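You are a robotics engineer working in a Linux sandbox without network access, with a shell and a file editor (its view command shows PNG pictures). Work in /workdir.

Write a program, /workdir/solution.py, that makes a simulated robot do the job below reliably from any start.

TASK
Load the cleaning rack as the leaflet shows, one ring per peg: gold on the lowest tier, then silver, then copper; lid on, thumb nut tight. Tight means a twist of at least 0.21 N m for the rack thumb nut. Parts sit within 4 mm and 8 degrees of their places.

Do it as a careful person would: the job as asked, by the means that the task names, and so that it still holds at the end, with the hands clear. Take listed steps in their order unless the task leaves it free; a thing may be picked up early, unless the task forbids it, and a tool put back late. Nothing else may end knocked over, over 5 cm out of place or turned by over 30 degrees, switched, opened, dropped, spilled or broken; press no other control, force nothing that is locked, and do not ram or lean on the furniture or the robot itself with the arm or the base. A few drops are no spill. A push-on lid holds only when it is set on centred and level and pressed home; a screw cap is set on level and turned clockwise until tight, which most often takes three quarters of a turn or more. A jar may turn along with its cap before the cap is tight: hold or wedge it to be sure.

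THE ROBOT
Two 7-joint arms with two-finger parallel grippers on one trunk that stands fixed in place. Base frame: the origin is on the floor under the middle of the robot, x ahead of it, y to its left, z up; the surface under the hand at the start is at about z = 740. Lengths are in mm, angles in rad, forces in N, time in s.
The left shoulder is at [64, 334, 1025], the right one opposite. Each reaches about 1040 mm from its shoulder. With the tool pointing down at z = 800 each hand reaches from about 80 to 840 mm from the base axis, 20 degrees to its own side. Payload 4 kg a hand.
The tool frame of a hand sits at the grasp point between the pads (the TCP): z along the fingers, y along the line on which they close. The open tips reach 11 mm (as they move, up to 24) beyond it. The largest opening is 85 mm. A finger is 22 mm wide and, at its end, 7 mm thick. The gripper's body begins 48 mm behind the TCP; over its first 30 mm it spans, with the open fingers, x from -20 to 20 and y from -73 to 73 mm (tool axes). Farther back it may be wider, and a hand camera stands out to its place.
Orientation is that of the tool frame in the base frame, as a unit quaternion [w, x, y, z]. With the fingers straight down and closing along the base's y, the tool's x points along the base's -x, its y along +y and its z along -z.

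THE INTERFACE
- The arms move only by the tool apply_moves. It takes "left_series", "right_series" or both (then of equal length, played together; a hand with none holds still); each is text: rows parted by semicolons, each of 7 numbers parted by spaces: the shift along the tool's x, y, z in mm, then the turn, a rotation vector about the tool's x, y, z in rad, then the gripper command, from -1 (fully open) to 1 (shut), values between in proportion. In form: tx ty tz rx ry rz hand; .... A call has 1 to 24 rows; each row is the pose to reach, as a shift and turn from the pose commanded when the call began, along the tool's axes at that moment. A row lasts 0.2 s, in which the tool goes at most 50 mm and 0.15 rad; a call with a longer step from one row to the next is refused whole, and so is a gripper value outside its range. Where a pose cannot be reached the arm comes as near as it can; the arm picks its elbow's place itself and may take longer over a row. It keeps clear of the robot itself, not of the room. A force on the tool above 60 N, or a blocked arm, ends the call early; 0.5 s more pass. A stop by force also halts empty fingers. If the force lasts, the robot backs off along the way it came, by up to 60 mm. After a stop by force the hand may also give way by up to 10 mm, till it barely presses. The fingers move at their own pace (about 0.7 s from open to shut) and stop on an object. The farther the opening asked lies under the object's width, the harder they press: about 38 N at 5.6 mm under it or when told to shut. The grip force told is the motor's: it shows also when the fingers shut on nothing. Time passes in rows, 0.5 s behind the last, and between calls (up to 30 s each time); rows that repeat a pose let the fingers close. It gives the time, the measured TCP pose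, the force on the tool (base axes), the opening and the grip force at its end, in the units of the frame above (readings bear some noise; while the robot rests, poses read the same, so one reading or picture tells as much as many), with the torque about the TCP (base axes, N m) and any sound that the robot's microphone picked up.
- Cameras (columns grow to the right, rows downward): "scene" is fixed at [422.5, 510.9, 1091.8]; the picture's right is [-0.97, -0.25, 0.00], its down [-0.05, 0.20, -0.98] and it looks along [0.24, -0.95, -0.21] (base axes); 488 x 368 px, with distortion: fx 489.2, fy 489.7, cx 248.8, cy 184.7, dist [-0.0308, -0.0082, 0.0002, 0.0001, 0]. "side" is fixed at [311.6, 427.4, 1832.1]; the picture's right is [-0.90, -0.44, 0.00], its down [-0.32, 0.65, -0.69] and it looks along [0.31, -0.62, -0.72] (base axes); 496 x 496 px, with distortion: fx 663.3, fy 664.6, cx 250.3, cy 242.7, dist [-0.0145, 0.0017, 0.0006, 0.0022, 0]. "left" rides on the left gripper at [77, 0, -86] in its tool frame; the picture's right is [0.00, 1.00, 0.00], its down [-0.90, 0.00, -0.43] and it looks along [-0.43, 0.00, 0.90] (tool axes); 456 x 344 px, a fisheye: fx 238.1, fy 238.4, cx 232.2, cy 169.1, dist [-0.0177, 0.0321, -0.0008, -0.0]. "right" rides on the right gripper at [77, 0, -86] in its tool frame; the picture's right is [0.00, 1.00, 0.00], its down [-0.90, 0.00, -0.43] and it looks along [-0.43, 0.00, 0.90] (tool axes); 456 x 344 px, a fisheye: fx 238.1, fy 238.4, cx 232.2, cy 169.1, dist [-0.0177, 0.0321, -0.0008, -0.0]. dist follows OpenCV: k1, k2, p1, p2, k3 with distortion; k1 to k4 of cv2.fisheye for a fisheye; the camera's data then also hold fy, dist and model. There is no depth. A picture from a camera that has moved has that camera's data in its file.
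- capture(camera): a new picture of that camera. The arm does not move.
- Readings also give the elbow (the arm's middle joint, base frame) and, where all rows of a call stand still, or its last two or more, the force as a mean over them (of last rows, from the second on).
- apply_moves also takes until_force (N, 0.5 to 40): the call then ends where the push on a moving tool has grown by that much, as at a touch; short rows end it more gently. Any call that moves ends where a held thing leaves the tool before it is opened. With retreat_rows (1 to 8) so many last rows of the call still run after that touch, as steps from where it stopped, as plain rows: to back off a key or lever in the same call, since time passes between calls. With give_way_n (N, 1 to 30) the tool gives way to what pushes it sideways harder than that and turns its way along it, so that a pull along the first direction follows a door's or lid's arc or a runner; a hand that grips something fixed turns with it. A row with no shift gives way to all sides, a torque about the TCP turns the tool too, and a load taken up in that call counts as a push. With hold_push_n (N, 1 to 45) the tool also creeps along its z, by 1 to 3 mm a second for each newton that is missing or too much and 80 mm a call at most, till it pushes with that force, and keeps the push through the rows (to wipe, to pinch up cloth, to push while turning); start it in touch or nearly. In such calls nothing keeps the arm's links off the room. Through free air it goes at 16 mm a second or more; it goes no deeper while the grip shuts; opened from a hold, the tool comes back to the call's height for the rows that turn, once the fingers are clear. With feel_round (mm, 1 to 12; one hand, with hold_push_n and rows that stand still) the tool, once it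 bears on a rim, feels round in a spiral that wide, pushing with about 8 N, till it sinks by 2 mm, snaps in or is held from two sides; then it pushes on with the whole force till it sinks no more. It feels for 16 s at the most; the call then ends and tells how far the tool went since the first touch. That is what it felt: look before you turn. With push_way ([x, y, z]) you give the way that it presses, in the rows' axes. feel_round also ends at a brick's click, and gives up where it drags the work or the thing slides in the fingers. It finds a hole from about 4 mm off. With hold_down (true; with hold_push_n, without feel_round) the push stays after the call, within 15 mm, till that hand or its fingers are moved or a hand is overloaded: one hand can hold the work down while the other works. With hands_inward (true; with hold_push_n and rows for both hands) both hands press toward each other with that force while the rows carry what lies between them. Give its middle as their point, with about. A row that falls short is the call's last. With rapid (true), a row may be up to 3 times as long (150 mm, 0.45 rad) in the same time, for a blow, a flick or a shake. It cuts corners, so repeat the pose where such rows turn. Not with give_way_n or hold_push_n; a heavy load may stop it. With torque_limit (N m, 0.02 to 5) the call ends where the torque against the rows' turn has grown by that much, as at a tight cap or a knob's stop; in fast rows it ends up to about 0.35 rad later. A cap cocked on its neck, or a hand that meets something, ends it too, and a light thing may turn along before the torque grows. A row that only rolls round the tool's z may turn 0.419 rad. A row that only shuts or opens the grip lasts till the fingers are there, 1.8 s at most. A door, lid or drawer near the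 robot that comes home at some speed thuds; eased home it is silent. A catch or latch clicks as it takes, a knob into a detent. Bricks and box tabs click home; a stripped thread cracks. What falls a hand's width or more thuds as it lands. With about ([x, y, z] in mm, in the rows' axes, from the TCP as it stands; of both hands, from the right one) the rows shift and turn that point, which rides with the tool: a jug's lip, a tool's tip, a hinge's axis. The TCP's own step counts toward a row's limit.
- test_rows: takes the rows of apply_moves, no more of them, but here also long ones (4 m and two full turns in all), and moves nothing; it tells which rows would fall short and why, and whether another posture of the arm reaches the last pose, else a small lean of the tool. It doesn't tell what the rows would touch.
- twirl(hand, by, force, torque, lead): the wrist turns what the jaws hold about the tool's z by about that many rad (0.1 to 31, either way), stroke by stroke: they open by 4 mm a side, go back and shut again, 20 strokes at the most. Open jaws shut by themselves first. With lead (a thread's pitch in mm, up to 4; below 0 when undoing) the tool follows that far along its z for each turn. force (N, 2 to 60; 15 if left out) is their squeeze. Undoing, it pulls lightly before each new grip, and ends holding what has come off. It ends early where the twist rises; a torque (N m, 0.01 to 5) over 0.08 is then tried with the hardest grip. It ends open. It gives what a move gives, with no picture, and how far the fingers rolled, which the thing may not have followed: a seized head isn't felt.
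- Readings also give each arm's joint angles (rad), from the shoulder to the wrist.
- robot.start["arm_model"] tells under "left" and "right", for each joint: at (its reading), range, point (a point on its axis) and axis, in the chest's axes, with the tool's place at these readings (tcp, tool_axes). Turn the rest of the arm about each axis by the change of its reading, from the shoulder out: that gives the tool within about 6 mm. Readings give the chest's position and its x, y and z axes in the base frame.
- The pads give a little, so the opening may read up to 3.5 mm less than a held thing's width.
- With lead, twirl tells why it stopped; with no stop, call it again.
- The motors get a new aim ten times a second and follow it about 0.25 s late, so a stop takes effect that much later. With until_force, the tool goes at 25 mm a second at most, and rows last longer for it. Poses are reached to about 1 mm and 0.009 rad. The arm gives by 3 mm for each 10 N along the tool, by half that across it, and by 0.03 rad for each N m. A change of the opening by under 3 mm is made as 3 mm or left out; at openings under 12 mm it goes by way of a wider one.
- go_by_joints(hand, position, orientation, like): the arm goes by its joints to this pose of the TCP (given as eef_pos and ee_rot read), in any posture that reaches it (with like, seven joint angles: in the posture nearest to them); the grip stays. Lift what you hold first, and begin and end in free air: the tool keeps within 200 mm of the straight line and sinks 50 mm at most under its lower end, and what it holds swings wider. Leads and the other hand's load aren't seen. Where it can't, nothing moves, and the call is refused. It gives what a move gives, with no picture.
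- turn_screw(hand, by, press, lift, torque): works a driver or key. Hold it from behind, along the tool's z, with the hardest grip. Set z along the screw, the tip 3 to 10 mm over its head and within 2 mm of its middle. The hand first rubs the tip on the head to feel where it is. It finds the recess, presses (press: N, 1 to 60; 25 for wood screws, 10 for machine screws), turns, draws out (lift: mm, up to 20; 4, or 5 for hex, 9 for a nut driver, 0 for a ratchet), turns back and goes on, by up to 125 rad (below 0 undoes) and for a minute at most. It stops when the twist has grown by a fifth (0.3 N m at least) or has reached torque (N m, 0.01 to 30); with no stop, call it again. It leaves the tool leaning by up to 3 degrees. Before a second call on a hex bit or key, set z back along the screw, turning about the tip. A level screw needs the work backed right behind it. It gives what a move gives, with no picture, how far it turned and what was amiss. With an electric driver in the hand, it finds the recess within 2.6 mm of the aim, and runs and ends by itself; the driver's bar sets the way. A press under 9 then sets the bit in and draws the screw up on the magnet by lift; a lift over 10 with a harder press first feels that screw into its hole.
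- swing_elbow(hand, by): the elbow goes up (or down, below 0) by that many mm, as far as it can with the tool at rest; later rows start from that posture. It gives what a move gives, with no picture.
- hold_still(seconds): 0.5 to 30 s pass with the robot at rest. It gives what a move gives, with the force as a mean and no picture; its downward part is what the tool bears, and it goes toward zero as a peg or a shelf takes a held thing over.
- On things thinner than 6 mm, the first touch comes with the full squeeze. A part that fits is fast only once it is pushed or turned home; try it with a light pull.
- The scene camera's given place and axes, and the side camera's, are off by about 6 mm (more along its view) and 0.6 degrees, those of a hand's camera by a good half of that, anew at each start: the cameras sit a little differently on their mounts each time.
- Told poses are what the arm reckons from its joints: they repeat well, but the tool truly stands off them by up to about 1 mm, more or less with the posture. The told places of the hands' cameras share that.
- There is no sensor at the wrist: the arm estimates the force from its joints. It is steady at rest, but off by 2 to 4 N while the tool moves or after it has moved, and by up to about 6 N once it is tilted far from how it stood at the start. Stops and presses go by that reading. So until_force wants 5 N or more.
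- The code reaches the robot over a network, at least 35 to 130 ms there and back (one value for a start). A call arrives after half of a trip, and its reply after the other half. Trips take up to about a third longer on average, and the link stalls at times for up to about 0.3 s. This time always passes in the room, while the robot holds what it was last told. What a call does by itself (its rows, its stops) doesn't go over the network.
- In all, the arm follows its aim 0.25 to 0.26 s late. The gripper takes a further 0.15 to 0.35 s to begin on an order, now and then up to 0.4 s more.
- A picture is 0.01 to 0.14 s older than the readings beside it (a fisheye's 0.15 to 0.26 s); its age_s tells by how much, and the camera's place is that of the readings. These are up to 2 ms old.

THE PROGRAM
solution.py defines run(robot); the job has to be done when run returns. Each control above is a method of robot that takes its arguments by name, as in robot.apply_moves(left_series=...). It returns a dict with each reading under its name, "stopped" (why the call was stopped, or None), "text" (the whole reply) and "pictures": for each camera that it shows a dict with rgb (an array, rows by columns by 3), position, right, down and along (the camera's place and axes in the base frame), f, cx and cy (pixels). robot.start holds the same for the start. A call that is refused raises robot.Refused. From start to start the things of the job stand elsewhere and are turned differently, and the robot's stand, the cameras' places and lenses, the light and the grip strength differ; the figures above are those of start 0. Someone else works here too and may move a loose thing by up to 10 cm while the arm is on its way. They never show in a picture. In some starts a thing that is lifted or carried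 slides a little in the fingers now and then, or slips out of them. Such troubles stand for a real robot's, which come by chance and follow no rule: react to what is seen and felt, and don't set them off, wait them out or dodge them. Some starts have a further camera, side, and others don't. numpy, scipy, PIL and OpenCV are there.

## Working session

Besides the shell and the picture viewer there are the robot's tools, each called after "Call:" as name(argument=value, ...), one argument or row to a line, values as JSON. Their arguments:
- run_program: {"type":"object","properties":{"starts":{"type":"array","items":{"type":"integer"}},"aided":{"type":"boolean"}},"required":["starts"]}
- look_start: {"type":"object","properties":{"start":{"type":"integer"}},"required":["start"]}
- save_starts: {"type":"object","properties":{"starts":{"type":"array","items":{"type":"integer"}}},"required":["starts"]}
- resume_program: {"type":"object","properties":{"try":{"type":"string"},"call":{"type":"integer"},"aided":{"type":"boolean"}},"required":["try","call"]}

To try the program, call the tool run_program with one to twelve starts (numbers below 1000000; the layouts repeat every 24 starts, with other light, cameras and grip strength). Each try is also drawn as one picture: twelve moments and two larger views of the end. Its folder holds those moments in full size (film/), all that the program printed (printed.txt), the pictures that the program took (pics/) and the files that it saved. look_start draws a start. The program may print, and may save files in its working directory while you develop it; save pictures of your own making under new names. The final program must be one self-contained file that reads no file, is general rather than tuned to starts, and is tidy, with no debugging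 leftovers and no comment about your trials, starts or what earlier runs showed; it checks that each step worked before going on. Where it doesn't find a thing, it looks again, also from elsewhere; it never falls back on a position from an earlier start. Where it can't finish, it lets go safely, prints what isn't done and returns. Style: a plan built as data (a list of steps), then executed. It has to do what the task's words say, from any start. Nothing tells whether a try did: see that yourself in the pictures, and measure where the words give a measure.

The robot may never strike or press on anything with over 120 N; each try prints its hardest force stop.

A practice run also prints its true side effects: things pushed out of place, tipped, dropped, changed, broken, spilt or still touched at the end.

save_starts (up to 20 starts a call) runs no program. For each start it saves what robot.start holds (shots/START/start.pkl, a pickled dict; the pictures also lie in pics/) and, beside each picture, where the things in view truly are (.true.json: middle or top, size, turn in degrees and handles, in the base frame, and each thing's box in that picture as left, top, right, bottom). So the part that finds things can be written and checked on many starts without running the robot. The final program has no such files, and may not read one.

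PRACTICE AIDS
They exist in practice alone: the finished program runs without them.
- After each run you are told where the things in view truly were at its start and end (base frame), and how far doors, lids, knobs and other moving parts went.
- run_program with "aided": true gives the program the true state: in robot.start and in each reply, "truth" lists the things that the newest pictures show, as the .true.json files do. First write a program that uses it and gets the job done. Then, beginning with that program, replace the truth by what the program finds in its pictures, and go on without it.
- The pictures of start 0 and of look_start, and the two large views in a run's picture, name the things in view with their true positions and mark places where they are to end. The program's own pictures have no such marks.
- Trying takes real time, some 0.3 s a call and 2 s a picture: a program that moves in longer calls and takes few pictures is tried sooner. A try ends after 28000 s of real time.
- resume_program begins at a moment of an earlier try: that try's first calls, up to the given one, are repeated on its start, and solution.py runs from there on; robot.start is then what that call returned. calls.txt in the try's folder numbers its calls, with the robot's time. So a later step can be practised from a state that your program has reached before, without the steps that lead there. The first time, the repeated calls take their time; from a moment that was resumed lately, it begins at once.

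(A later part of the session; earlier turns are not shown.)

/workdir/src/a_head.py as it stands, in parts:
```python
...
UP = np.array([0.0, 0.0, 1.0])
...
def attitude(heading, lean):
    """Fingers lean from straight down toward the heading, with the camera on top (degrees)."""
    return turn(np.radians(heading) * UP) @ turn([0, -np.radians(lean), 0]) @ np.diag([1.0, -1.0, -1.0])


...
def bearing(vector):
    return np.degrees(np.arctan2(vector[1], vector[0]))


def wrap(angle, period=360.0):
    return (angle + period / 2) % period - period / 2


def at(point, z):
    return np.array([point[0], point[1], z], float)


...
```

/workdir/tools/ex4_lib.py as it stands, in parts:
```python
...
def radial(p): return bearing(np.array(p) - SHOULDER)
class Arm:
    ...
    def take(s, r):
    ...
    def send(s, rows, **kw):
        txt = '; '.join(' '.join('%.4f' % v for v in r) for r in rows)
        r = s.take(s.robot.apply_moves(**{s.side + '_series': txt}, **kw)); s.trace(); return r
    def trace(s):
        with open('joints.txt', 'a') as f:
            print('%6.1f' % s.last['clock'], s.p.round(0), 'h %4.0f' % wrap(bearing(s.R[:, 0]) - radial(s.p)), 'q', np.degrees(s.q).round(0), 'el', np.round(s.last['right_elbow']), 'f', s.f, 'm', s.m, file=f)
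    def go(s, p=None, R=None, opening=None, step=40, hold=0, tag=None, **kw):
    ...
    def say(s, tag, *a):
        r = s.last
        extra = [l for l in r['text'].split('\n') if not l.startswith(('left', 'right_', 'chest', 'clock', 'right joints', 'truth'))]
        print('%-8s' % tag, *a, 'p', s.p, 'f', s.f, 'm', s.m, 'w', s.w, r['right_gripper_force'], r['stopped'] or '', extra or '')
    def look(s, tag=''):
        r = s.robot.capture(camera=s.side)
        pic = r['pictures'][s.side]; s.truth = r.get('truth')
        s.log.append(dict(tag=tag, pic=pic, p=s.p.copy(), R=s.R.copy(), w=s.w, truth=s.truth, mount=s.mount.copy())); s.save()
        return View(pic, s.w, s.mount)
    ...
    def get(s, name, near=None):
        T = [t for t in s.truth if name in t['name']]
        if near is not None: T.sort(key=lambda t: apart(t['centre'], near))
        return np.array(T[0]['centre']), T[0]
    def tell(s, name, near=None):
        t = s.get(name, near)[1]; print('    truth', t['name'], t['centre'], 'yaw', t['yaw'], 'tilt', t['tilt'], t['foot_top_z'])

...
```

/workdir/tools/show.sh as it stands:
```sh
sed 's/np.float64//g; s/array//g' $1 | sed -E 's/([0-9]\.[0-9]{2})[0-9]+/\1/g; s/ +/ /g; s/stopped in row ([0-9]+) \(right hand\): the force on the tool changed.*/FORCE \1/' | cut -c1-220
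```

```bash
cd /workdir && sed -E 's/ +/ /g' runs/013_start10/out.txt | cut -c1-260
```

```text
back dt 3.4 n 14 err [ 0.3 -0.4 0.2] [-0.17 -0.19 0.13] p [ 724. -373.3 892.2] f [-2.1 -1.7 -0.9] m [ 0.3 -0.16 -0.04] w 45.1 0.2 
 [('nut', -77.0, [724.0, -373.0, 872.0]), ('stand', -144.0, [724.0, -373.0, 807.0])]
shut dt 1.7 n 2 err [-0.1 0.1 0.3] [0.03 0.11 0.14] p [ 723.9 -373.2 892.5] f [-3.9 -2.7 -0.2] m [ 0.21 -0.12 -0.02] w 30.1 24.6 
push p [ 724.6 -373.6 890. ] f [-6.7 -1.3 17.5] m [-0.06 -0.09 0.04] w 30.1 24.7 
turn 141.7 p [ 725. -374. 886.] f [-5.3 -2.5 20.2] m [ 0.35 0.24 -0.06] w 30.1 24.7 
turn 133.8 p [ 725.1 -374.2 885.3] f [-5.3 -4. 17.8] m [0.16 0.11 0.02] w 30.1 24.8 
 [('nut', -90.0, [724.0, -373.0, 872.0]), ('stand', -144.0, [724.0, -373.0, 807.0])]
turn 126.0 p [ 725.2 -374.6 882.2] f [-7.2 -4.2 19.4] m [ 0.23 0.23 -0.07] w 30.1 24.7 
turn 117.7 p [ 725.1 -374.6 880.2] f [-4.8 -3.5 19.5] m [0.13 0.33 0. ] w 29.4 24.8 
 [('nut', -106.0, [724.0, -373.0, 872.0]), ('stand', -144.0, [724.0, -373.0, 807.0])]
turn 109.9 p [ 725.1 -374.5 878.8] f [-5.3 -4.8 19.6] m [ 0.38 0.4 -0.07] w 29.4 24.8 
turn 101.7 p [ 724.9 -374.4 877.4] f [-6.8 -4. 19.9] m [0.29 0.17 0.05] w 29.4 24.3 
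 [('nut', -122.0, [725.0, -373.0, 872.0]), ('stand', -144.0, [725.0, -373.0, 807.0])]
turn 93.8 p [ 725. -374.2 876.4] f [-5.2 -5.9 19.9] m [0.6 0.52 0.09] w 29.4 24.8 
turn 85.9 p [ 724.7 -374. 875.6] f [-7.2 -3. 20.3] m [0.2 0.19 0.04] w 29.4 25.3 
 [('nut', -138.0, [725.0, -373.0, 872.0]), ('stand', -144.0, [725.0, -373.0, 807.0])]
turn 77.7 p [ 724.8 -373.7 873.9] f [-5.7 -4.8 17.6] m [ 0.59 0.33 -0.01] w 29.4 24.7 
turn 69.9 p [ 724.8 -373.5 872. ] f [-6.5 -2.3 19.7] m [ 0.37 0.01 -0.02] w 29.4 24.4 
 [('nut', -154.0, [725.0, -373.0, 872.0]), ('stand', -144.0, [725.0, -373.0, 807.0])]
turn 61.8 p [ 724.9 -373.5 871.9] f [-6.4 -4. 20.8] m [0.68 0.4 0.05] w 29.4 25.1 
turn 53.7 p [ 724.9 -373.4 871.8] f [-6.4 -2.5 18.7] m [0.29 0.18 0.08] w 29.4 24.7 
 [('nut', -170.0, [725.0, -373.0, 872.0]), ('stand', -144.0, [725.0, -373.0, 807.0])]
turn 45.9 p [ 725. -373.3 871.8] f [-6.9 -1. 19.4] m [0.17 0.3 0. ] w 29.4 24.8 
turn 37.8 p [ 725. -373.2 871.8] f [-6.6 -3.4 19.9] m [0.42 0.2 0. ] w 29.4 25.3 
 [('nut', 174.0, [725.0, -373.0, 872.0]), ('stand', -144.0, [725.0, -373.0, 807.0])]
turn 29.7 p [ 725.1 -373.1 871.7] f [-7.1 -3.7 20. ] m [0.57 0.12 0.09] w 29.4 24.7 
turn 21.9 p [ 725.1 -373. 871.7] f [-5.9 -3.4 19.8] m [0.17 0.15 0.03] w 29.4 25.4 
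 [('nut', 158.0, [725.0, -373.0, 872.0]), ('stand', -144.0, [725.0, -373.0, 807.0])]
turn 13.7 p [ 725. -372.9 871.7] f [-7.3 -2.4 19.8] m [ 0.1 0.15 -0.01] w 29.4 25.1 
 [('nut', 150.0, [726.0, -373.0, 872.0]), ('stand', -144.0, [725.0, -373.0, 807.0])]
turn 5.7 p [ 725.1 -372.8 871.6] f [-7.5 -2.1 19.7] m [ 0.2 -0.06 0. ] w 29.4 24.3 
 [('nut', 141.0, [726.0, -373.0, 872.0]), ('stand', -144.0, [726.0, -373.0, 807.0])]
turn -2.3 p [ 725.2 -372.7 871.6] f [-5.8 -3.8 21.1] m [0.33 0.27 0.12] w 29.4 24.6 
 [('nut', 133.0, [726.0, -373.0, 872.0]), ('stand', -144.0, [726.0, -373.0, 807.0])]
turn -10.4 p [ 725.2 -372.6 871.5] f [-4. -2.4 20.4] m [0.31 0.47 0.02] w 29.4 24.4 
 [('nut', 125.0, [726.0, -373.0, 872.0]), ('stand', -144.0, [726.0, -373.0, 807.0])]
turn -18.2 p [ 725.3 -372.6 871.5] f [-4.8 -0.7 19.1] m [-0.1 0.37 -0.02] w 29.4 25.0 
 [('nut', 117.0, [726.0, -373.0, 872.0]), ('stand', -144.0, [726.0, -373.0, 807.0])]
turn -26.3 p [ 725.4 -372.5 871.5] f [-4.8 -3. 20.4] m [0.22 0.15 0.05] w 29.4 24.7 
 [('nut', 109.0, [726.0, -373.0, 872.0]), ('stand', -144.0, [726.0, -373.0, 807.0])]
turn -34.4 p [ 725.5 -372.4 871.5] f [-5.1 -1.3 18.8] m [0.19 0.29 0.07] w 29.4 25.3 
 [('nut', 101.0, [726.0, -373.0, 871.0]), ('stand', -144.0, [726.0, -373.0, 807.0])]
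turn -42.3 p [ 725.7 -372.2 871.6] f [-3.5 -1.4 20.1] m [ 0.2 0.62 -0.11] w 29.4 24.8 
 [('nut', 93.0, [726.0, -373.0, 871.0]), ('stand', -144.0, [726.0, -373.0, 807.0])]
turn -50.4 p [ 725.8 -372.2 871.6] f [-3.5 -2.7 19.6] m [0.27 0.43 0.03] w 29.4 24.5 
 [('nut', 85.0, [726.0, -373.0, 871.0]), ('stand', -144.0, [726.0, -373.0, 807.0])]
turn -58.3 p [ 725.9 -372.1 871.6] f [-5.4 -2.3 22.1] m [ 0.19 0.05 -0.06] w 29.4 24.5 
 [('nut', 77.0, [726.0, -373.0, 871.0]), ('stand', -144.0, [726.0, -373.0, 807.0])]
turn -66.3 p [ 726. -372.1 871.6] f [-4.5 -2.7 20.5] m [ 0.23 0.3 -0.05] w 29.4 25.3 
 [('nut', 69.0, [726.0, -373.0, 871.0]), ('stand', -144.0, [726.0, -373.0, 807.0])]
turn -74.3 p [ 726.1 -372.1 871.6] f [-2.8 -2.8 19.2] m [0.42 0.37 0.06] w 29.4 24.9 
 [('nut', 61.0, [726.0, -373.0, 871.0]), ('stand', -144.0, [726.0, -373.0, 807.0])]
turn -82.1 p [ 726.1 -372.1 871.6] f [-3.7 -1.9 21.2] m [ 0.25 0.35 -0.04] w 29.4 24.6 
 [('nut', 54.0, [726.0, -373.0, 871.0]), ('stand', -144.0, [726.0, -373.0, 807.0])]
turn -90.5 p [ 726.2 -372.1 871.5] f [-1.4 -1.3 20.7] m [0.09 0.65 0.04] w 29.4 24.5 
 [('nut', 45.0, [726.0, -373.0, 871.0]), ('stand', -145.0, [726.0, -373.0, 807.0])]
turn -98.3 p [ 726.3 -372.1 871.5] f [-2.9 -1.6 19.9] m [0.3 0.34 0.07] w 29.4 24.8 
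 [('nut', 38.0, [726.0, -373.0, 871.0]), ('stand', -145.0, [726.0, -373.0, 807.0])]
turn -106.4 p [ 726.4 -372.2 871.4] f [-5. -0.6 19.9] m [-0.04 0.11 0.09] w 29.4 25.1 
 [('nut', 29.0, [726.0, -373.0, 871.0]), ('stand', -145.0, [726.0, -373.0, 807.0])]
turn -114.4 p [ 726.5 -372.2 871.4] f [-4.8 -1.1 20. ] m [0.19 0.07 0.12] w 29.4 24.8 
 [('nut', 21.0, [726.0, -373.0, 871.0]), ('stand', -145.0, [726.0, -373.0, 807.0])]
turn -122.6 p [ 726.5 -372.2 871.4] f [-2.8 -3.3 20.9] m [0.56 0.1 0.05] w 29.4 24.8 
 [('nut', 13.0, [726.0, -373.0, 871.0]), ('stand', -145.0, [726.0, -373.0, 807.0])]
turn -130.5 p [ 726.6 -372.2 871.4] f [-1.7 -2. 20.1] m [0.31 0.17 0.06] w 29.4 24.8 
 [('nut', 5.0, [726.0, -373.0, 871.0]), ('stand', -145.0, [726.0, -373.0, 807.0])]
turn -138.5 p [ 726.7 -372.2 871.4] f [-3.6 -2.1 19.8] m [ 0.23 0.1 -0.04] w 29.4 24.2 
 [('nut', -3.0, [726.0, -373.0, 871.0]), ('stand', -145.0, [726.0, -373.0, 807.0])]
 [('nut', -3.0, [726.0, -373.0, 871.0]), ('stand', -145.0, [726.0, -373.0, 807.0])]
 [('nut', -3.0, [726.0, -373.0, 871.0]), ('stand', -145.0, [726.0, -373.0, 807.0])]
```

```bash
cd /workdir && cat > tools/ex7.py <<'E'

def run(robot):
    sys.stdout = open('out.txt', 'w', buffering=1)
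    A = Arm(robot); A.grip = 1 - 2 * 45 / 85
    rod = np.array([725.7, -372.7, 873.0])
    A.go(at(rod, 892), attitude(60, 0)); A.go(at(rod, 892), attitude(90, 0), hold=1, tag='back')
    def yaws():
        A.look('t'); print('    ', [(n, A.get(n)[1]['yaw'], A.get(n)[1]['centre']) for n in ('nut', 'stand', 'lid')], 'rel', wrap(A.get('nut')[1]['yaw'] - A.get('stand')[1]['yaw']))
    yaws()
    A.go(opening=0, hold=1, tag='shut')
    for push, n in ((8, 10), (11, 5), (14, 5)):
        A.send([[0, 0, 0, 0, 0, 0, 1]] * 6, hold_push_n=push); A.say('push %d' % push)
        for k in range(n):
            r = A.send([[0, 0, 0, 0, 0, 0.035 * j, 1] for j in (1, 2, 3, 4, 4, 4)], hold_push_n=push); A.say('turn', round(bearing(A.R[:, 0]), 1))
            yaws()
        for k in range(2):
            r = A.take(robot.hold_still(seconds=1.0)); A.say('still'); print({k: v for k, v in r.items() if not k.startswith(('left', 'chest', 'truth', 'text', 'pictures'))})
    A.go(opening=45, hold=1, tag='open'); yaws()
    A.go(A.p + 60 * UP, hold=2); yaws()
E
cat src/a_head.py src/b_view.py tools/ex4_lib.py tools/ex7.py > solution.py
```

```text
(no output)
```

Call:
resume_program(
  try="012_start10",
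  call=142,
  aided=true,
)

```text
start 10: the program ran to its end; ended at 446 s after 57 calls; force stops 0; side effects: none; picture: runs/014_start10/film.png
truly, at the start (base frame, mm): cleaning rack stand middle [722.0, -375.0, 807.0], turned -140.0 degrees; peg tier middle [560.0, -605.0, 756.0], turned 54.0 degrees; plain gold ring middle [640.0, -178.0, 760.0], turned -90.0 degrees; plain gold ring middle [695.0, -282.0, 760.0], turned -90.0 degrees; plain gold ring middle [750.0, -230.0, 760.0], turned -90.0 degrees; peg tier middle [705.0, -545.0, 756.0], turned -65.0 degrees; plain silver ring middle [640.0, -230.0, 760.0], turned -90.0 degrees; plain silver ring middle [695.0, -178.0, 760.0], turned -90.0 degrees; plain silver ring middle [750.0, -282.0, 760.0], turned -90.0 degrees; peg tier middle [820.0, -545.0, 756.0], turned -40.0 degrees; plain copper ring middle [640.0, -282.0, 760.0], turned -90.0 degrees; plain copper ring middle [695.0, -230.0, 760.0], turned -90.0 degrees; plain copper ring middle [750.0, -178.0, 760.0], turned -90.0 degrees; rack lid middle [587.0, -404.0, 749.0], turned -96.0 degrees; rack thumb nut middle [547.0, -273.0, 749.0], turned -131.0 degrees; transformer cover middle [565.0, -720.0, 766.0], turned -90.0 degrees
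truly, at the end (base frame, mm): cleaning rack stand middle [726.0, -372.0, 807.0], turned -148.0 degrees; peg tier middle [726.0, -372.0, 829.0], turned 70.0 degrees; plain gold ring middle [640.0, -178.0, 760.0], turned -90.0 degrees; plain gold ring middle [695.0, -282.0, 760.0], turned -90.0 degrees; plain gold ring middle [750.0, -230.0, 760.0], turned -90.0 degrees; peg tier middle [726.0, -372.0, 798.0], turned -59.0 degrees; plain silver ring middle [640.0, -230.0, 760.0], turned -90.0 degrees; plain silver ring middle [695.0, -178.0, 760.0], turned -90.0 degrees; plain silver ring middle [750.0, -282.0, 760.0], turned -90.0 degrees; peg tier middle [726.0, -372.0, 767.0], turned -36.0 degrees; plain copper ring middle [640.0, -282.0, 760.0], turned -90.0 degrees; plain copper ring middle [695.0, -230.0, 760.0], turned -90.0 degrees; plain copper ring middle [750.0, -178.0, 760.0], turned -90.0 degrees; rack lid middle [726.0, -372.0, 853.0], turned -101.0 degrees; rack thumb nut middle [726.0, -372.0, 871.0], turned -121.0 degrees; rack leaflet middle [996.0, -374.0, 873.0], turned -91.0 degrees
```

```bash
cd /workdir && sed -E 's/ +/ /g' runs/014_start10/out.txt | cut -c1-420
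```

```text
back dt 1.8 n 6 err [0.4 0. 0. ] [0. 0.16 0.4 ] p [ 726.1 -372.7 892. ] f [-0.1 -1.9 1.7] m [ 0.3 0.01 -0.03] w 45.1 0.2 
 [('nut', -76.0, [726.0, -373.0, 871.0]), ('stand', -147.0, [726.0, -373.0, 807.0]), ('lid', -99.0, [726.0, -372.0, 853.0])] rel 71.0
shut dt 1.7 n 2 err [-0.3 0.1 0.4] [ 0. 0. -0.24] p [ 725.8 -372.6 892.4] f [-0.7 -2.3 1.4] m [ 0.28 0.13 -0.09] w 30.4 24.0 
push 8 p [ 725.8 -372.6 892.4] f [-2.1 -2.3 8.7] m [ 0.27 0.26 -0.1 ] w 30.4 24.6 
turn 81.8 p [ 725.8 -372.5 892.3] f [ 0. -1.5 6.8] m [0.02 0.45 0.06] w 30.4 24.6 
 [('nut', -84.0, [726.0, -373.0, 871.0]), ('stand', -147.0, [726.0, -373.0, 807.0]), ('lid', -99.0, [726.0, -372.0, 853.0])] rel 63.0
turn 74.0 p [ 725.9 -372.6 892. ] f [-3.4 -1.6 8.2] m [ 0.35 -0.01 0.11] w 30.4 24.9 
 [('nut', -90.0, [726.0, -373.0, 871.0]), ('stand', -147.0, [726.0, -373.0, 807.0]), ('lid', -99.0, [726.0, -372.0, 853.0])] rel 57.0
turn 66.1 p [ 725.9 -372.5 891.6] f [-1.9 0.8 9. ] m [0.05 0.25 0.02] w 30.1 24.5 
 [('nut', -94.0, [726.0, -373.0, 871.0]), ('stand', -147.0, [726.0, -373.0, 807.0]), ('lid', -99.0, [726.0, -372.0, 853.0])] rel 53.0
turn 58.2 p [ 726. -372.3 891.2] f [-2.2 -1.8 8.9] m [0.47 0.27 0.24] w 30.1 24.2 
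 [('nut', -99.0, [726.0, -373.0, 871.0]), ('stand', -147.0, [726.0, -373.0, 807.0]), ('lid', -99.0, [726.0, -372.0, 853.0])] rel 48.0
turn 50.1 p [ 726.3 -372.2 890.7] f [ 0.8 -2.6 7.2] m [0.27 0.32 0.13] w 30.1 25.1 
 [('nut', -105.0, [726.0, -373.0, 871.0]), ('stand', -147.0, [726.0, -373.0, 807.0]), ('lid', -100.0, [726.0, -372.0, 853.0])] rel 42.0
turn 42.1 p [ 726.7 -372.1 890.2] f [-0.5 -0.6 6.6] m [0.34 0.24 0.01] w 30.4 24.8 
 [('nut', -108.0, [726.0, -372.0, 871.0]), ('stand', -147.0, [726.0, -372.0, 807.0]), ('lid', -100.0, [726.0, -372.0, 853.0])] rel 39.0
turn 33.8 p [ 726.7 -372.2 889. ] f [-0.3 -2.5 9.3] m [0.27 0.21 0.1 ] w 30.4 25.0 
 [('nut', -108.0, [726.0, -372.0, 871.0]), ('stand', -147.0, [726.0, -372.0, 807.0]), ('lid', -100.0, [726.0, -372.0, 853.0])] rel 39.0
turn 26.1 p [ 726.5 -372. 888.3] f [-0.8 -3.2 7.6] m [0.44 0.15 0.1 ] w 30.1 25.3 
 [('nut', -109.0, [726.0, -372.0, 871.0]), ('stand', -147.0, [726.0, -372.0, 807.0]), ('lid', -100.0, [726.0, -372.0, 853.0])] rel 38.0
turn 18.1 p [ 726.6 -372.1 887.9] f [ 0.6 -0.9 7.7] m [0.03 0.01 0.24] w 30.4 24.6 
 [('nut', -112.0, [726.0, -372.0, 871.0]), ('stand', -147.0, [726.0, -372.0, 807.0]), ('lid', -100.0, [726.0, -372.0, 853.0])] rel 35.0
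turn 10.1 p [ 726.9 -372.4 886.8] f [-0.2 -1.4 7.8] m [ 0.3 -0.05 0.16] w 30.4 25.1 
 [('nut', -113.0, [726.0, -372.0, 871.0]), ('stand', -147.0, [726.0, -372.0, 807.0]), ('lid', -100.0, [726.0, -372.0, 853.0])] rel 34.0
still p [ 726.9 -372.4 886.8] f [ 0.2 -1.4 7.4] m [ 0.28 -0.01 0.13] w 30.4 25.1 
{'stopped': None, 'clock': 411.9, 'right_eef_pos': [726.9, -372.4, 886.8], 'right_ee_rot': [0.001, 0.996, 0.087, 0.004], 'right_contact_force': [0.2, -1.4, 7.4], 'right_mean force': [0.01, -1.46, 7.59], 'right_moment': [0.28, -0.01, 0.13], 'right_gripper_width': 30.4, 'right_gripper_force': 25.1, 'right_joint angles': [-0.08, 1.011, -0.045, 0.73, 0.04, 1.395, 0.223], 'right_elbow': [415.1, -364.2, 1249.0]}
still p [ 726.9 -372.4 886.7] f [-0.1 -1.4 7.8] m [0.29 0.03 0.09] w 30.4 24.6 
{'stopped': None, 'clock': 413.5, 'right_eef_pos': [726.9, -372.4, 886.7], 'right_ee_rot': [0.0, 0.996, 0.087, 0.003], 'right_contact_force': [-0.1, -1.4, 7.8], 'right_mean force': [0.06, -1.51, 7.55], 'right_moment': [0.29, 0.03, 0.09], 'right_gripper_width': 30.4, 'right_gripper_force': 24.6, 'right_joint angles': [-0.08, 1.011, -0.047, 0.728, 0.04, 1.396, 0.222], 'right_elbow': [415.1, -364.2, 1249.0]}
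push 11 p [ 726.9 -372.4 886.7] f [-1.2 -1.4 10.9] m [0.37 0.06 0.07] w 30.4 24.9 
turn 1.9 p [ 727. -372.4 885.5] f [-0.7 -0.7 9.4] m [0.19 0.08 0.2 ] w 30.1 24.7 
 [('nut', -113.0, [726.0, -372.0, 871.0]), ('stand', -148.0, [726.0, -372.0, 807.0]), ('lid', -100.0, [726.0, -372.0, 853.0])] rel 35.0
turn -5.8 p [ 727.6 -372.6 884.3] f [-0.7 -2.9 10.6] m [ 0.39 -0.08 0.16] w 30.1 24.6 
 [('nut', -113.0, [726.0, -372.0, 871.0]), ('stand', -148.0, [726.0, -372.0, 807.0]), ('lid', -101.0, [726.0, -372.0, 853.0])] rel 35.0
turn -14.2 p [ 727.3 -372.5 882.9] f [ 0.6 -2.1 9.8] m [0.33 0.11 0.1 ] w 30.4 24.6 
 [('nut', -114.0, [726.0, -372.0, 871.0]), ('stand', -148.0, [726.0, -372.0, 807.0]), ('lid', -101.0, [726.0, -372.0, 853.0])] rel 34.0
turn -22.4 p [ 727.3 -373. 881.6] f [ 2. -0.6 11. ] m [-0.03 0.31 0.07] w 30.1 24.3 
 [('nut', -114.0, [726.0, -372.0, 871.0]), ('stand', -148.0, [726.0, -372.0, 807.0]), ('lid', -101.0, [726.0, -372.0, 853.0])] rel 34.0
turn -30.1 p [ 727.4 -373.1 880.8] f [-0.3 -2.3 9.7] m [0.28 0.12 0.26] w 30.1 24.8 
 [('nut', -114.0, [726.0, -372.0, 871.0]), ('stand', -148.0, [726.0, -372.0, 807.0]), ('lid', -101.0, [726.0, -372.0, 853.0])] rel 34.0
still p [ 727.4 -373.1 880.8] f [-0.2 -2.3 9.7] m [0.29 0.12 0.19] w 30.1 24.9 
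{'stopped': None, 'clock': 426.2, 'right_eef_pos': [727.4, -373.1, 880.8], 'right_ee_rot': [0.001, 0.965, -0.261, 0.003], 'right_contact_force': [-0.2, -2.3, 9.7], 'right_mean force': [-0.25, -2.27, 9.7], 'right_moment': [0.29, 0.12, 0.19], 'right_gripper_width': 30.1, 'right_gripper_force': 24.9, 'right_joint angles': [-0.038, 1.014, 0.087, 0.738, -0.072, 1.384, -0.431], 'right_elbow': [417.0, -349.0, 1246.8]}
still p [ 727.4 -373.1 880.8] f [-0.2 -2.2 9.6] m [0.28 0.13 0.17] w 30.1 24.9 
{'stopped': None, 'clock': 427.8, 'right_eef_pos': [727.4, -373.1, 880.8], 'right_ee_rot': [0.001, 0.965, -0.261, 0.003], 'right_contact_force': [-0.2, -2.2, 9.6], 'right_mean force': [-0.21, -2.22, 9.67], 'right_moment': [0.28, 0.13, 0.17], 'right_gripper_width': 30.1, 'right_gripper_force': 24.9, 'right_joint angles': [-0.038, 1.014, 0.087, 0.738, -0.072, 1.384, -0.431], 'right_elbow': [417.0, -349.0, 1246.8]}
push 14 p [ 727.4 -373.1 880.7] f [-2.2 -2.1 14.8] m [0.32 0.18 0.17] w 30.1 24.9 
turn -38.2 p [ 727.6 -373.5 878.2] f [-1.4 -3.6 13.8] m [0.59 0.17 0.2 ] w 30.1 25.2 
 [('nut', -114.0, [726.0, -372.0, 871.0]), ('stand', -148.0, [726.0, -372.0, 807.0]), ('lid', -101.0, [726.0, -372.0, 853.0])] rel 34.0
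turn -46.4 p [ 727.5 -373.7 876.5] f [-1.4 -1.6 11.6] m [ 0.08 -0.01 0.31] w 29.4 24.4 
 [('nut', -115.0, [726.0, -372.0, 871.0]), ('stand', -148.0, [726.0, -372.0, 807.0]), ('lid', -101.0, [726.0, -372.0, 853.0])] rel 33.0
turn -54.1 p [ 727.7 -373.6 875.1] f [-0.8 -2.3 13.2] m [0.12 0.43 0.16] w 30.1 25.1 
 [('nut', -115.0, [726.0, -372.0, 871.0]), ('stand', -148.0, [726.0, -372.0, 807.0]), ('lid', -101.0, [726.0, -372.0, 853.0])] rel 33.0
turn -62.7 p [ 727.5 -374.1 872.2] f [-2.2 -1.7 12.6] m [0.15 0.09 0.11] w 30.1 24.1 
 [('nut', -115.0, [726.0, -372.0, 871.0]), ('stand', -148.0, [726.0, -372.0, 807.0]), ('lid', -101.0, [726.0, -372.0, 853.0])] rel 33.0
turn -70.5 p [ 727.3 -374.3 871.7] f [-1.1 -3.8 15.3] m [0.19 0.2 0.16] w 30.1 24.7 
 [('nut', -121.0, [726.0, -372.0, 871.0]), ('stand', -148.0, [726.0, -372.0, 807.0]), ('lid', -101.0, [726.0, -372.0, 853.0])] rel 27.0
still p [ 727.3 -374.3 871.7] f [-1.1 -3.7 15.3] m [0.18 0.17 0.15] w 30.1 24.4 
{'stopped': None, 'clock': 440.6, 'right_eef_pos': [727.3, -374.3, 871.7], 'right_ee_rot': [0.0, 0.816, -0.578, 0.005], 'right_contact_force': [-1.1, -3.7, 15.3], 'right_mean force': [-1.11, -3.77, 15.28], 'right_moment': [0.18, 0.17, 0.15], 'right_gripper_width': 30.1, 'right_gripper_force': 24.4, 'right_joint angles': [0.005, 1.021, 0.22, 0.759, -0.187, 1.367, -1.084], 'right_elbow': [419.9, -333.9, 1243.2]}
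still p [ 727.3 -374.3 871.7] f [-1.1 -3.7 15.2] m [0.19 0.15 0.12] w 30.1 24.4 
{'stopped': None, 'clock': 442.2, 'right_eef_pos': [727.3, -374.3, 871.7], 'right_ee_rot': [0.0, 0.816, -0.578, 0.004], 'right_contact_force': [-1.1, -3.7, 15.2], 'right_mean force': [-1.09, -3.75, 15.22], 'right_moment': [0.19, 0.15, 0.12], 'right_gripper_width': 30.1, 'right_gripper_force': 24.4, 'right_joint angles': [0.005, 1.021, 0.22, 0.761, -0.187, 1.367, -1.084], 'right_elbow': [419.9, -333.9, 1243.2]}
open dt 1.8 n 2 err [0. 0. 0.] [0. 0. 0.] p [ 727.3 -374.3 871.7] f [ 0.4 -1.3 2.2] m [0.24 0. 0.06] w 45.4 0.1 
 [('nut', -121.0, [726.0, -372.0, 871.0]), ('stand', -148.0, [726.0, -372.0, 807.0]), ('lid', -101.0, [726.0, -372.0, 853.0])] rel 27.0
 [('nut', -121.0, [726.0, -372.0, 871.0]), ('stand', -148.0, [726.0, -372.0, 807.0]), ('lid', -101.0, [726.0, -372.0, 853.0])] rel 27.0
```

```bash
cd /workdir && cat > tools/ex8.py <<'E'

def run(robot):
    A = Arm(robot)
    A.go(opening=0, hold=2); A.go(opening=0, hold=2)
    out = ['shut', A.last['right_gripper_force']]
    for lim in (0.05, 0.08, 0.12, 0.16, 0.2):
        r = A.send([[0, 0, 0, 0, 0, -0.04 * j, 1] for j in range(1, 13)], torque_limit=lim)
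        out.append((lim, bool(r['stopped']), float(A.m[2])))
    print(*out)
E
cat src/a_head.py src/b_view.py tools/ex4_lib.py tools/ex8.py > solution.py
```

```text
(no output)
```

Call:
run_program(
  starts=[0,1,2,10,30,31],
  aided=true,
)

```text
start 0: the program ran to its end; ended at 19 s after 7 calls; force stops 0; side effects: none; picture: runs/015_start0/film.png
truly, at the start (base frame, mm): cleaning rack stand middle [784.0, -378.0, 807.0], turned 85.0 degrees; peg tier middle [579.0, -580.0, 756.0], turned -89.0 degrees; plain gold ring middle [640.0, -178.0, 760.0], turned -90.0 degrees; plain gold ring middle [696.0, -282.0, 760.0], turned -88.0 degrees; plain gold ring middle [750.0, -230.0, 760.0], turned -90.0 degrees; peg tier middle [705.0, -545.0, 756.0], turned -65.0 degrees; plain silver ring middle [640.0, -230.0, 760.0], turned -90.0 degrees; plain silver ring middle [695.0, -178.0, 760.0], turned -90.0 degrees; plain silver ring middle [750.0, -282.0, 760.0], turned -90.0 degrees; peg tier middle [820.0, -545.0, 756.0], turned -40.0 degrees; plain copper ring middle [640.0, -282.0, 760.0], turned -90.0 degrees; plain copper ring middle [695.0, -230.0, 760.0], turned -90.0 degrees; plain copper ring middle [750.0, -178.0, 760.0], turned -90.0 degrees; rack lid middle [635.0, -383.0, 749.0], turned 94.0 degrees; rack thumb nut middle [568.0, -275.0, 749.0], turned -124.0 degrees; rouge bar middle [585.0, -65.0, 767.0], turned -96.0 degrees
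truly, at the end (base frame, mm): cleaning rack stand middle [784.0, -378.0, 807.0], turned 85.0 degrees; peg tier middle [579.0, -580.0, 756.0], turned -89.0 degrees; plain gold ring middle [640.0, -178.0, 760.0], turned -90.0 degrees; plain gold ring middle [696.0, -282.0, 760.0], turned -88.0 degrees; plain gold ring middle [750.0, -230.0, 760.0], turned -90.0 degrees; peg tier middle [705.0, -545.0, 756.0], turned -65.0 degrees; plain silver ring middle [640.0, -230.0, 760.0], turned -90.0 degrees; plain silver ring middle [695.0, -178.0, 760.0], turned -90.0 degrees; plain silver ring middle [750.0, -282.0, 760.0], turned -90.0 degrees; peg tier middle [820.0, -545.0, 756.0], turned -40.0 degrees; plain copper ring middle [640.0, -282.0, 760.0], turned -90.0 degrees; plain copper ring middle [695.0, -230.0, 760.0], turned -90.0 degrees; plain copper ring middle [750.0, -178.0, 760.0], turned -90.0 degrees; rack lid middle [635.0, -383.0, 749.0], turned 94.0 degrees; rack thumb nut middle [568.0, -275.0, 749.0], turned -124.0 degrees; rouge bar middle [585.0, -65.0, 767.0], turned -96.0 degrees
shut 29.9 (0.05, True, -0.1) (0.08, False, -0.06) (0.12, False, 0.01) (0.16, False, -0.03) (0.2, False, -0.03)

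start 1: the program ran to its end; ended at 15 s after 7 calls; force stops 0; side effects: none; picture: runs/015_start1/film.png
truly, at the start (base frame, mm): cleaning rack stand middle [732.0, -424.0, 807.0], turned -86.0 degrees; peg tier middle [565.0, -580.0, 756.0], turned 45.0 degrees; plain gold ring middle [640.0, -228.0, 760.0], turned -90.0 degrees; plain gold ring middle [695.0, -332.0, 760.0], turned -90.0 degrees; plain gold ring middle [750.0, -280.0, 760.0], turned -90.0 degrees; peg tier middle [705.0, -595.0, 756.0], turned -65.0 degrees; plain silver ring middle [640.0, -280.0, 760.0], turned -90.0 degrees; plain silver ring middle [695.0, -228.0, 760.0], turned -90.0 degrees; plain silver ring middle [750.0, -332.0, 760.0], turned -90.0 degrees; peg tier middle [820.0, -595.0, 756.0], turned -40.0 degrees; plain copper ring middle [640.0, -332.0, 760.0], turned -90.0 degrees; plain copper ring middle [695.0, -280.0, 760.0], turned -90.0 degrees; plain copper ring middle [750.0, -228.0, 760.0], turned -90.0 degrees; rack lid middle [569.0, -430.0, 749.0], turned -94.0 degrees; rack thumb nut middle [832.0, -380.0, 749.0], turned -30.0 degrees; rouge bar middle [585.0, -115.0, 767.0], turned -96.0 degrees
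truly, at the end (base frame, mm): cleaning rack stand middle [732.0, -424.0, 807.0], turned -86.0 degrees; peg tier middle [565.0, -580.0, 756.0], turned 45.0 degrees; plain gold ring middle [640.0, -228.0, 760.0], turned -90.0 degrees; plain gold ring middle [695.0, -332.0, 760.0], turned -90.0 degrees; plain gold ring middle [750.0, -280.0, 760.0], turned -90.0 degrees; peg tier middle [705.0, -595.0, 756.0], turned -65.0 degrees; plain silver ring middle [640.0, -280.0, 760.0], turned -90.0 degrees; plain silver ring middle [695.0, -228.0, 760.0], turned -90.0 degrees; plain silver ring middle [750.0, -332.0, 760.0], turned -90.0 degrees; peg tier middle [820.0, -595.0, 756.0], turned -40.0 degrees; plain copper ring middle [640.0, -332.0, 760.0], turned -90.0 degrees; plain copper ring middle [695.0, -280.0, 760.0], turned -90.0 degrees; plain copper ring middle [750.0, -228.0, 760.0], turned -90.0 degrees; rack lid middle [569.0, -430.0, 749.0], turned -94.0 degrees; rack thumb nut middle [832.0, -380.0, 749.0], turned -30.0 degrees; rouge bar middle [585.0, -115.0, 767.0], turned -96.0 degrees
shut 24.2 (0.05, False, 0.19) (0.08, True, 0.2) (0.12, True, 0.08) (0.16, False, 0.1) (0.2, False, -0.01)

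start 2: the program ran to its end; ended at 16 s after 7 calls; force stops 0; side effects: none; picture: runs/015_start2/film.png
truly, at the start (base frame, mm): cleaning rack stand middle [742.0, -329.0, 807.0], turned 141.0 degrees; peg tier middle [555.0, -467.0, 756.0], turned -62.0 degrees; plain gold ring middle [640.0, -128.0, 760.0], turned -90.0 degrees; plain gold ring middle [695.0, -232.0, 760.0], turned -90.0 degrees; plain gold ring middle [749.0, -179.0, 760.0], turned -86.0 degrees; peg tier middle [689.0, -506.0, 756.0], turned -73.0 degrees; plain silver ring middle [640.0, -180.0, 760.0], turned -90.0 degrees; plain silver ring middle [695.0, -128.0, 760.0], turned -90.0 degrees; plain silver ring middle [750.0, -232.0, 760.0], turned -90.0 degrees; peg tier middle [820.0, -495.0, 756.0], turned -40.0 degrees; plain copper ring middle [640.0, -232.0, 760.0], turned -90.0 degrees; plain copper ring middle [695.0, -180.0, 760.0], turned -90.0 degrees; plain copper ring middle [750.0, -128.0, 760.0], turned -90.0 degrees; rack lid middle [568.0, -323.0, 749.0], turned 22.0 degrees; rack thumb nut middle [556.0, -207.0, 749.0], turned 140.0 degrees; rouge bar middle [585.0, -15.0, 767.0], turned -96.0 degrees
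truly, at the end (base frame, mm): cleaning rack stand middle [742.0, -329.0, 807.0], turned 141.0 degrees; peg tier middle [555.0, -467.0, 756.0], turned -62.0 degrees; plain gold ring middle [640.0, -128.0, 760.0], turned -90.0 degrees; plain gold ring middle [695.0, -232.0, 760.0], turned -90.0 degrees; plain gold ring middle [749.0, -179.0, 760.0], turned -86.0 degrees; peg tier middle [689.0, -506.0, 756.0], turned -73.0 degrees; plain silver ring middle [640.0, -180.0, 760.0], turned -90.0 degrees; plain silver ring middle [695.0, -128.0, 760.0], turned -90.0 degrees; plain silver ring middle [750.0, -232.0, 760.0], turned -90.0 degrees; peg tier middle [820.0, -495.0, 756.0], turned -40.0 degrees; plain copper ring middle [640.0, -232.0, 760.0], turned -90.0 degrees; plain copper ring middle [695.0, -180.0, 760.0], turned -90.0 degrees; plain copper ring middle [750.0, -128.0, 760.0], turned -90.0 degrees; rack lid middle [568.0, -323.0, 749.0], turned 22.0 degrees; rack thumb nut middle [556.0, -207.0, 749.0], turned 140.0 degrees; rouge bar middle [585.0, -15.0, 767.0], turned -96.0 degrees
shut 28.1 (0.05, False, 0.01) (0.08, True, -0.06) (0.12, False, 0.02) (0.16, False, -0.08) (0.2, False, -0.04)

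start 10: the program ran to its end; ended at 16 s after 7 calls; force stops 0; side effects: none; picture: runs/015_start10/film.png
truly, at the start (base frame, mm): cleaning rack stand middle [722.0, -375.0, 807.0], turned -140.0 degrees; peg tier middle [560.0, -605.0, 756.0], turned 54.0 degrees; plain gold ring middle [640.0, -178.0, 760.0], turned -90.0 degrees; plain gold ring middle [695.0, -282.0, 760.0], turned -90.0 degrees; plain gold ring middle [750.0, -230.0, 760.0], turned -90.0 degrees; peg tier middle [705.0, -545.0, 756.0], turned -65.0 degrees; plain silver ring middle [640.0, -230.0, 760.0], turned -90.0 degrees; plain silver ring middle [695.0, -178.0, 760.0], turned -90.0 degrees; plain silver ring middle [750.0, -282.0, 760.0], turned -90.0 degrees; peg tier middle [820.0, -545.0, 756.0], turned -40.0 degrees; plain copper ring middle [640.0, -282.0, 760.0], turned -90.0 degrees; plain copper ring middle [695.0, -230.0, 760.0], turned -90.0 degrees; plain copper ring middle [750.0, -178.0, 760.0], turned -90.0 degrees; rack lid middle [587.0, -404.0, 749.0], turned -96.0 degrees; rack thumb nut middle [547.0, -273.0, 749.0], turned -131.0 degrees; transformer cover middle [565.0, -720.0, 766.0], turned -90.0 degrees
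truly, at the end (base frame, mm): cleaning rack stand middle [722.0, -375.0, 807.0], turned -140.0 degrees; peg tier middle [560.0, -605.0, 756.0], turned 54.0 degrees; plain gold ring middle [640.0, -178.0, 760.0], turned -90.0 degrees; plain gold ring middle [695.0, -282.0, 760.0], turned -90.0 degrees; plain gold ring middle [750.0, -230.0, 760.0], turned -90.0 degrees; peg tier middle [705.0, -545.0, 756.0], turned -65.0 degrees; plain silver ring middle [640.0, -230.0, 760.0], turned -90.0 degrees; plain silver ring middle [695.0, -178.0, 760.0], turned -90.0 degrees; plain silver ring middle [750.0, -282.0, 760.0], turned -90.0 degrees; peg tier middle [820.0, -545.0, 756.0], turned -40.0 degrees; plain copper ring middle [640.0, -282.0, 760.0], turned -90.0 degrees; plain copper ring middle [695.0, -230.0, 760.0], turned -90.0 degrees; plain copper ring middle [750.0, -178.0, 760.0], turned -90.0 degrees; rack lid middle [587.0, -404.0, 749.0], turned -96.0 degrees; rack thumb nut middle [547.0, -273.0, 749.0], turned -131.0 degrees; transformer cover middle [565.0, -720.0, 766.0], turned -90.0 degrees
shut 20.4 (0.05, True, -0.14) (0.08, False, -0.06) (0.12, False, 0.05) (0.16, True, -0.07) (0.2, False, -0.09)

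start 30: the program ran to its end; ended at 15 s after 7 calls; force stops 0; side effects: none; picture: runs/015_start30/film.png
truly, at the start (base frame, mm): cleaning rack stand middle [725.0, -393.0, 807.0], turned -107.0 degrees; peg tier middle [528.0, -530.0, 756.0], turned -77.0 degrees; plain gold ring middle [640.0, -178.0, 760.0], turned -90.0 degrees; plain gold ring middle [695.0, -282.0, 760.0], turned -90.0 degrees; plain gold ring middle [750.0, -230.0, 760.0], turned -90.0 degrees; peg tier middle [671.0, -532.0, 756.0], turned -80.0 degrees; plain silver ring middle [640.0, -230.0, 760.0], turned -90.0 degrees; plain silver ring middle [695.0, -178.0, 760.0], turned -90.0 degrees; plain silver ring middle [750.0, -282.0, 760.0], turned -90.0 degrees; peg tier middle [815.0, -589.0, 756.0], turned -29.0 degrees; plain copper ring middle [640.0, -282.0, 760.0], turned -90.0 degrees; plain copper ring middle [695.0, -230.0, 760.0], turned -90.0 degrees; plain copper ring middle [750.0, -178.0, 760.0], turned -90.0 degrees; rack lid middle [583.0, -386.0, 749.0], turned -61.0 degrees; rack thumb nut middle [829.0, -292.0, 749.0], turned -67.0 degrees; rouge bar middle [585.0, -65.0, 767.0], turned -96.0 degrees
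truly, at the end (base frame, mm): cleaning rack stand middle [725.0, -393.0, 807.0], turned -107.0 degrees; peg tier middle [528.0, -530.0, 756.0], turned -77.0 degrees; plain gold ring middle [640.0, -178.0, 760.0], turned -90.0 degrees; plain gold ring middle [695.0, -282.0, 760.0], turned -90.0 degrees; plain gold ring middle [750.0, -230.0, 760.0], turned -90.0 degrees; peg tier middle [671.0, -532.0, 756.0], turned -80.0 degrees; plain silver ring middle [640.0, -230.0, 760.0], turned -90.0 degrees; plain silver ring middle [695.0, -178.0, 760.0], turned -90.0 degrees; plain silver ring middle [750.0, -282.0, 760.0], turned -90.0 degrees; peg tier middle [815.0, -589.0, 756.0], turned -29.0 degrees; plain copper ring middle [640.0, -282.0, 760.0], turned -90.0 degrees; plain copper ring middle [695.0, -230.0, 760.0], turned -90.0 degrees; plain copper ring middle [750.0, -178.0, 760.0], turned -90.0 degrees; rack lid middle [583.0, -386.0, 749.0], turned -61.0 degrees; rack thumb nut middle [829.0, -292.0, 749.0], turned -67.0 degrees; rouge bar middle [585.0, -65.0, 767.0], turned -96.0 degrees
shut 20.5 (0.05, True, 0.0) (0.08, False, -0.01) (0.12, False, 0.02) (0.16, False, 0.18) (0.2, True, 0.13)

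start 31: the program ran to its end; ended at 19 s after 7 calls; force stops 0; side effects: none; picture: runs/015_start31/film.png
truly, at the start (base frame, mm): cleaning rack stand middle [676.0, -356.0, 807.0], turned -100.0 degrees; peg tier middle [556.0, -537.0, 756.0], turned -142.0 degrees; plain gold ring middle [640.0, -128.0, 760.0], turned -90.0 degrees; plain gold ring middle [695.0, -232.0, 760.0], turned -90.0 degrees; plain gold ring middle [749.0, -179.0, 760.0], turned -121.0 degrees; peg tier middle [692.0, -487.0, 756.0], turned -72.0 degrees; plain silver ring middle [640.0, -180.0, 760.0], turned -90.0 degrees; plain silver ring middle [695.0, -128.0, 760.0], turned -90.0 degrees; plain silver ring middle [750.0, -232.0, 760.0], turned -90.0 degrees; peg tier middle [820.0, -495.0, 756.0], turned -40.0 degrees; plain copper ring middle [640.0, -232.0, 760.0], turned -90.0 degrees; plain copper ring middle [695.0, -180.0, 760.0], turned -90.0 degrees; plain copper ring middle [750.0, -129.0, 760.0], turned -99.0 degrees; rack lid middle [539.0, -341.0, 749.0], turned 19.0 degrees; rack thumb nut middle [841.0, -263.0, 749.0], turned -113.0 degrees; transformer cover middle [565.0, -670.0, 766.0], turned -90.0 degrees
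truly, at the end (base frame, mm): cleaning rack stand middle [676.0, -356.0, 807.0], turned -100.0 degrees; peg tier middle [556.0, -537.0, 756.0], turned -142.0 degrees; plain gold ring middle [640.0, -128.0, 760.0], turned -90.0 degrees; plain gold ring middle [695.0, -232.0, 760.0], turned -90.0 degrees; plain gold ring middle [749.0, -179.0, 760.0], turned -121.0 degrees; peg tier middle [692.0, -487.0, 756.0], turned -72.0 degrees; plain silver ring middle [640.0, -180.0, 760.0], turned -90.0 degrees; plain silver ring middle [695.0, -128.0, 760.0], turned -90.0 degrees; plain silver ring middle [750.0, -232.0, 760.0], turned -90.0 degrees; peg tier middle [820.0, -495.0, 756.0], turned -40.0 degrees; plain copper ring middle [640.0, -232.0, 760.0], turned -90.0 degrees; plain copper ring middle [695.0, -180.0, 760.0], turned -90.0 degrees; plain copper ring middle [750.0, -129.0, 760.0], turned -99.0 degrees; rack lid middle [539.0, -341.0, 749.0], turned 19.0 degrees; rack thumb nut middle [841.0, -263.0, 749.0], turned -113.0 degrees; transformer cover middle [565.0, -670.0, 766.0], turned -90.0 degrees
shut 20.6 (0.05, True, -0.13) (0.08, False, -0.02) (0.12, False, -0.14) (0.16, False, 0.03) (0.2, False, -0.05)
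```

```bash
cd /workdir && cat >> tools/ex6.py <<'E'
    A.go(opening=46, hold=1); A.go(A.p - 40 * A.R[:, 2]); A.look('free'); A.tell('nut'); A.tell('stand')
    R = attitude(radial(rod), 0)
    A.go(at(rod, 925), R, hold=2, tag='above')
    A.go(at(rod, 895), R, step=10, hold=1, tag='down')
    r = A.take(robot.twirl(hand='right', by=31, force=10, lead=1.25)); A.say('twirl'); A.trace()
    A.look('tw'); A.tell('nut'); A.tell('stand'); A.tell('lid')
E
cat src/a_head.py src/b_view.py tools/ex4_lib.py tools/ex6.py > solution.py
```

```text
(no output)
```

Call:
run_program(
  starts=[2],
  aided=true,
)

```text
start 2: the program ran to its end; ended at 234 s after 130 calls; force stops 0; side effects: none; picture: runs/016_start2/film.png
truly, at the start (base frame, mm): cleaning rack stand middle [742.0, -329.0, 807.0], turned 141.0 degrees; peg tier middle [555.0, -467.0, 756.0], turned -62.0 degrees; plain gold ring middle [640.0, -128.0, 760.0], turned -90.0 degrees; plain gold ring middle [695.0, -232.0, 760.0], turned -90.0 degrees; plain gold ring middle [749.0, -179.0, 760.0], turned -86.0 degrees; peg tier middle [689.0, -506.0, 756.0], turned -73.0 degrees; plain silver ring middle [640.0, -180.0, 760.0], turned -90.0 degrees; plain silver ring middle [695.0, -128.0, 760.0], turned -90.0 degrees; plain silver ring middle [750.0, -232.0, 760.0], turned -90.0 degrees; peg tier middle [820.0, -495.0, 756.0], turned -40.0 degrees; plain copper ring middle [640.0, -232.0, 760.0], turned -90.0 degrees; plain copper ring middle [695.0, -180.0, 760.0], turned -90.0 degrees; plain copper ring middle [750.0, -128.0, 760.0], turned -90.0 degrees; rack lid middle [568.0, -323.0, 749.0], turned 22.0 degrees; rack thumb nut middle [556.0, -207.0, 749.0], turned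 140.0 degrees; rouge bar middle [585.0, -15.0, 767.0], turned -96.0 degrees
truly, at the end (base frame, mm): cleaning rack stand middle [742.0, -329.0, 807.0], turned 140.0 degrees; peg tier middle [742.0, -329.0, 829.0], turned -47.0 degrees; plain gold ring middle [640.0, -128.0, 760.0], turned -90.0 degrees; plain gold ring middle [695.0, -232.0, 760.0], turned -90.0 degrees; plain gold ring middle [749.0, -179.0, 760.0], turned -86.0 degrees; peg tier middle [742.0, -330.0, 798.0], turned -58.0 degrees; plain silver ring middle [640.0, -180.0, 760.0], turned -90.0 degrees; plain silver ring middle [695.0, -128.0, 760.0], turned -90.0 degrees; plain silver ring middle [750.0, -232.0, 760.0], turned -90.0 degrees; peg tier middle [742.0, -329.0, 767.0], turned -28.0 degrees; plain copper ring middle [640.0, -232.0, 760.0], turned -90.0 degrees; plain copper ring middle [695.0, -180.0, 760.0], turned -90.0 degrees; plain copper ring middle [750.0, -128.0, 760.0], turned -90.0 degrees; rack lid middle [742.0, -329.0, 853.0], turned 21.0 degrees; rack thumb nut middle [742.0, -329.0, 875.0], turned 21.0 degrees; rack leaflet middle [994.0, -319.0, 873.0], turned -91.0 degrees
```

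```bash
cd /workdir && bash tools/show.sh runs/016_start2/out.txt | tail -22; grep mount runs/016_start2/out.txt; tail -3 runs/016_start2/calls.txt
```

```text
bottom [ 743.79 -329.25 849.03]
 truth rack lid [742.0, -330.0, 854.0] yaw 22.0 tilt 0 [845.0, 863.0]
 truth cleaning rack stand [742.0, -329.0, 807.0] yaw 141.0 tilt 0 [740.0, 874.0]
mount [1.94, 1.65, 2.33, -0.00, 5.10e-05, 0.00]
rod (([ 743.96, -330.38, 873. ]), (0.58), 0.74, 0.82)
nut (([ 556.43, -207.09, 757. ]), (0.01), 0.75, 0.89) [ 556. -207. 749.]
down dt 1.4 n 4 err [-0.7 0.29 -0.17] [-0.02 0.09 0.08] p [ 549.1 -208.5 770.1] f [-0.7 -1.3 0.5] m [ 0.36 -0.19 0.16] w 42.8 0.0 
shut dt 1.4 n 2 err [-0.2 0. -0.2] [0. 0. 0.] p [ 548.9 -208.5 769.9] f [-0.7 -1.4 0.6] m [ 0.36 -0.18 0.16] w 30.2 38.7 
over dt 1.1 n 3 err [-0.24 0.73 0.39] [ 0.14 -0.08 -0.19] p [ 739.5 -336. 909.3] f [ 1.1 -3.8 0.4] m [0.49 0.02 0.22] w 30.2 38.7 
rim (([ 744.12, -331.1 , 896.38]), (-0.22), 0.53, 0.64) (([ 742.87, -330.39, 897.38]), (-1.17), 0.65, 0.56) off [ 0.17 -0.72 23.38]
enter dt 3.1 n 21 err [ 0.27 -0.52 13.7 ] [ 0.14 -0.08 -0.19] p [ 739.6 -335.8 903. ] f [ 0.1 -3.6 1.3] m [0.52 0.16 0.17] w 30.2 39.0 FORCE 11
bottom [ 743.77 -329.48 873.08] held [-13.40, 0.51, 27.79] rod [743.95, -330.37, 873.0]
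 truth rack thumb nut [743.0, -330.0, 882.0] yaw -174.0 tilt 1 [873.0, 891.0]
 truth cleaning rack stand [742.0, -329.0, 807.0] yaw 141.0 tilt 0 [740.0, 874.0]
 truth rack thumb nut [742.0, -329.0, 878.0] yaw -169.0 tilt 0 [869.0, 887.0]
 truth cleaning rack stand [742.0, -329.0, 807.0] yaw 141.0 tilt 0 [740.0, 874.0]
above dt 3.1 n 12 err [-0.06 -0.32 0.4 ] [ 0.11 -0.11 0.07] p [ 743.9 -330.7 925.4] f [ 0. -2.3 -0.3] m [0.38 0.06 0.09] w 46.1 0.0 
down dt 1.6 n 5 err [ 0.34 0.48 -0.6 ] [ 0.23 -0.11 -0.04] p [ 744.3 -329.9 894.4] f [-0.6 -0.5 0.5] m [0.11 0.07 0.05] w 46.1 0.1 
twirl p [ 741.8 -329. 891.8] f [-0.9 -1.8 0. ] m [ 0.23 -0.12 -0.05] w 44.6 0.1 ['fingers rolled: 15.53', 'strokes: 6']
 truth rack thumb nut [742.0, -329.0, 875.0] yaw 21.0 tilt 0 [866.0, 884.0]
 truth cleaning rack stand [742.0, -329.0, 807.0] yaw 140.0 tilt 0 [740.0, 874.0]
 truth rack lid [742.0, -329.0, 853.0] yaw 21.0 tilt 0 [845.0, 862.0]
mount [1.95 1.65 2.33] [-0.12  0.    0.05] [ 556.19 -467.79] [-0.05  0.01 -0.01 -0.17  0.01  0.04  0.03  0.05  0.04  0.09]
mount [1.9479911234185787, 1.6519377361948793, 2.331004032200237, -0.0021295328365792897, 5.108526334802256e-05, 0.000908062205488602]
128 171.3 s apply_moves
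129 233.4 s twirl
130 233.4 s capture
```

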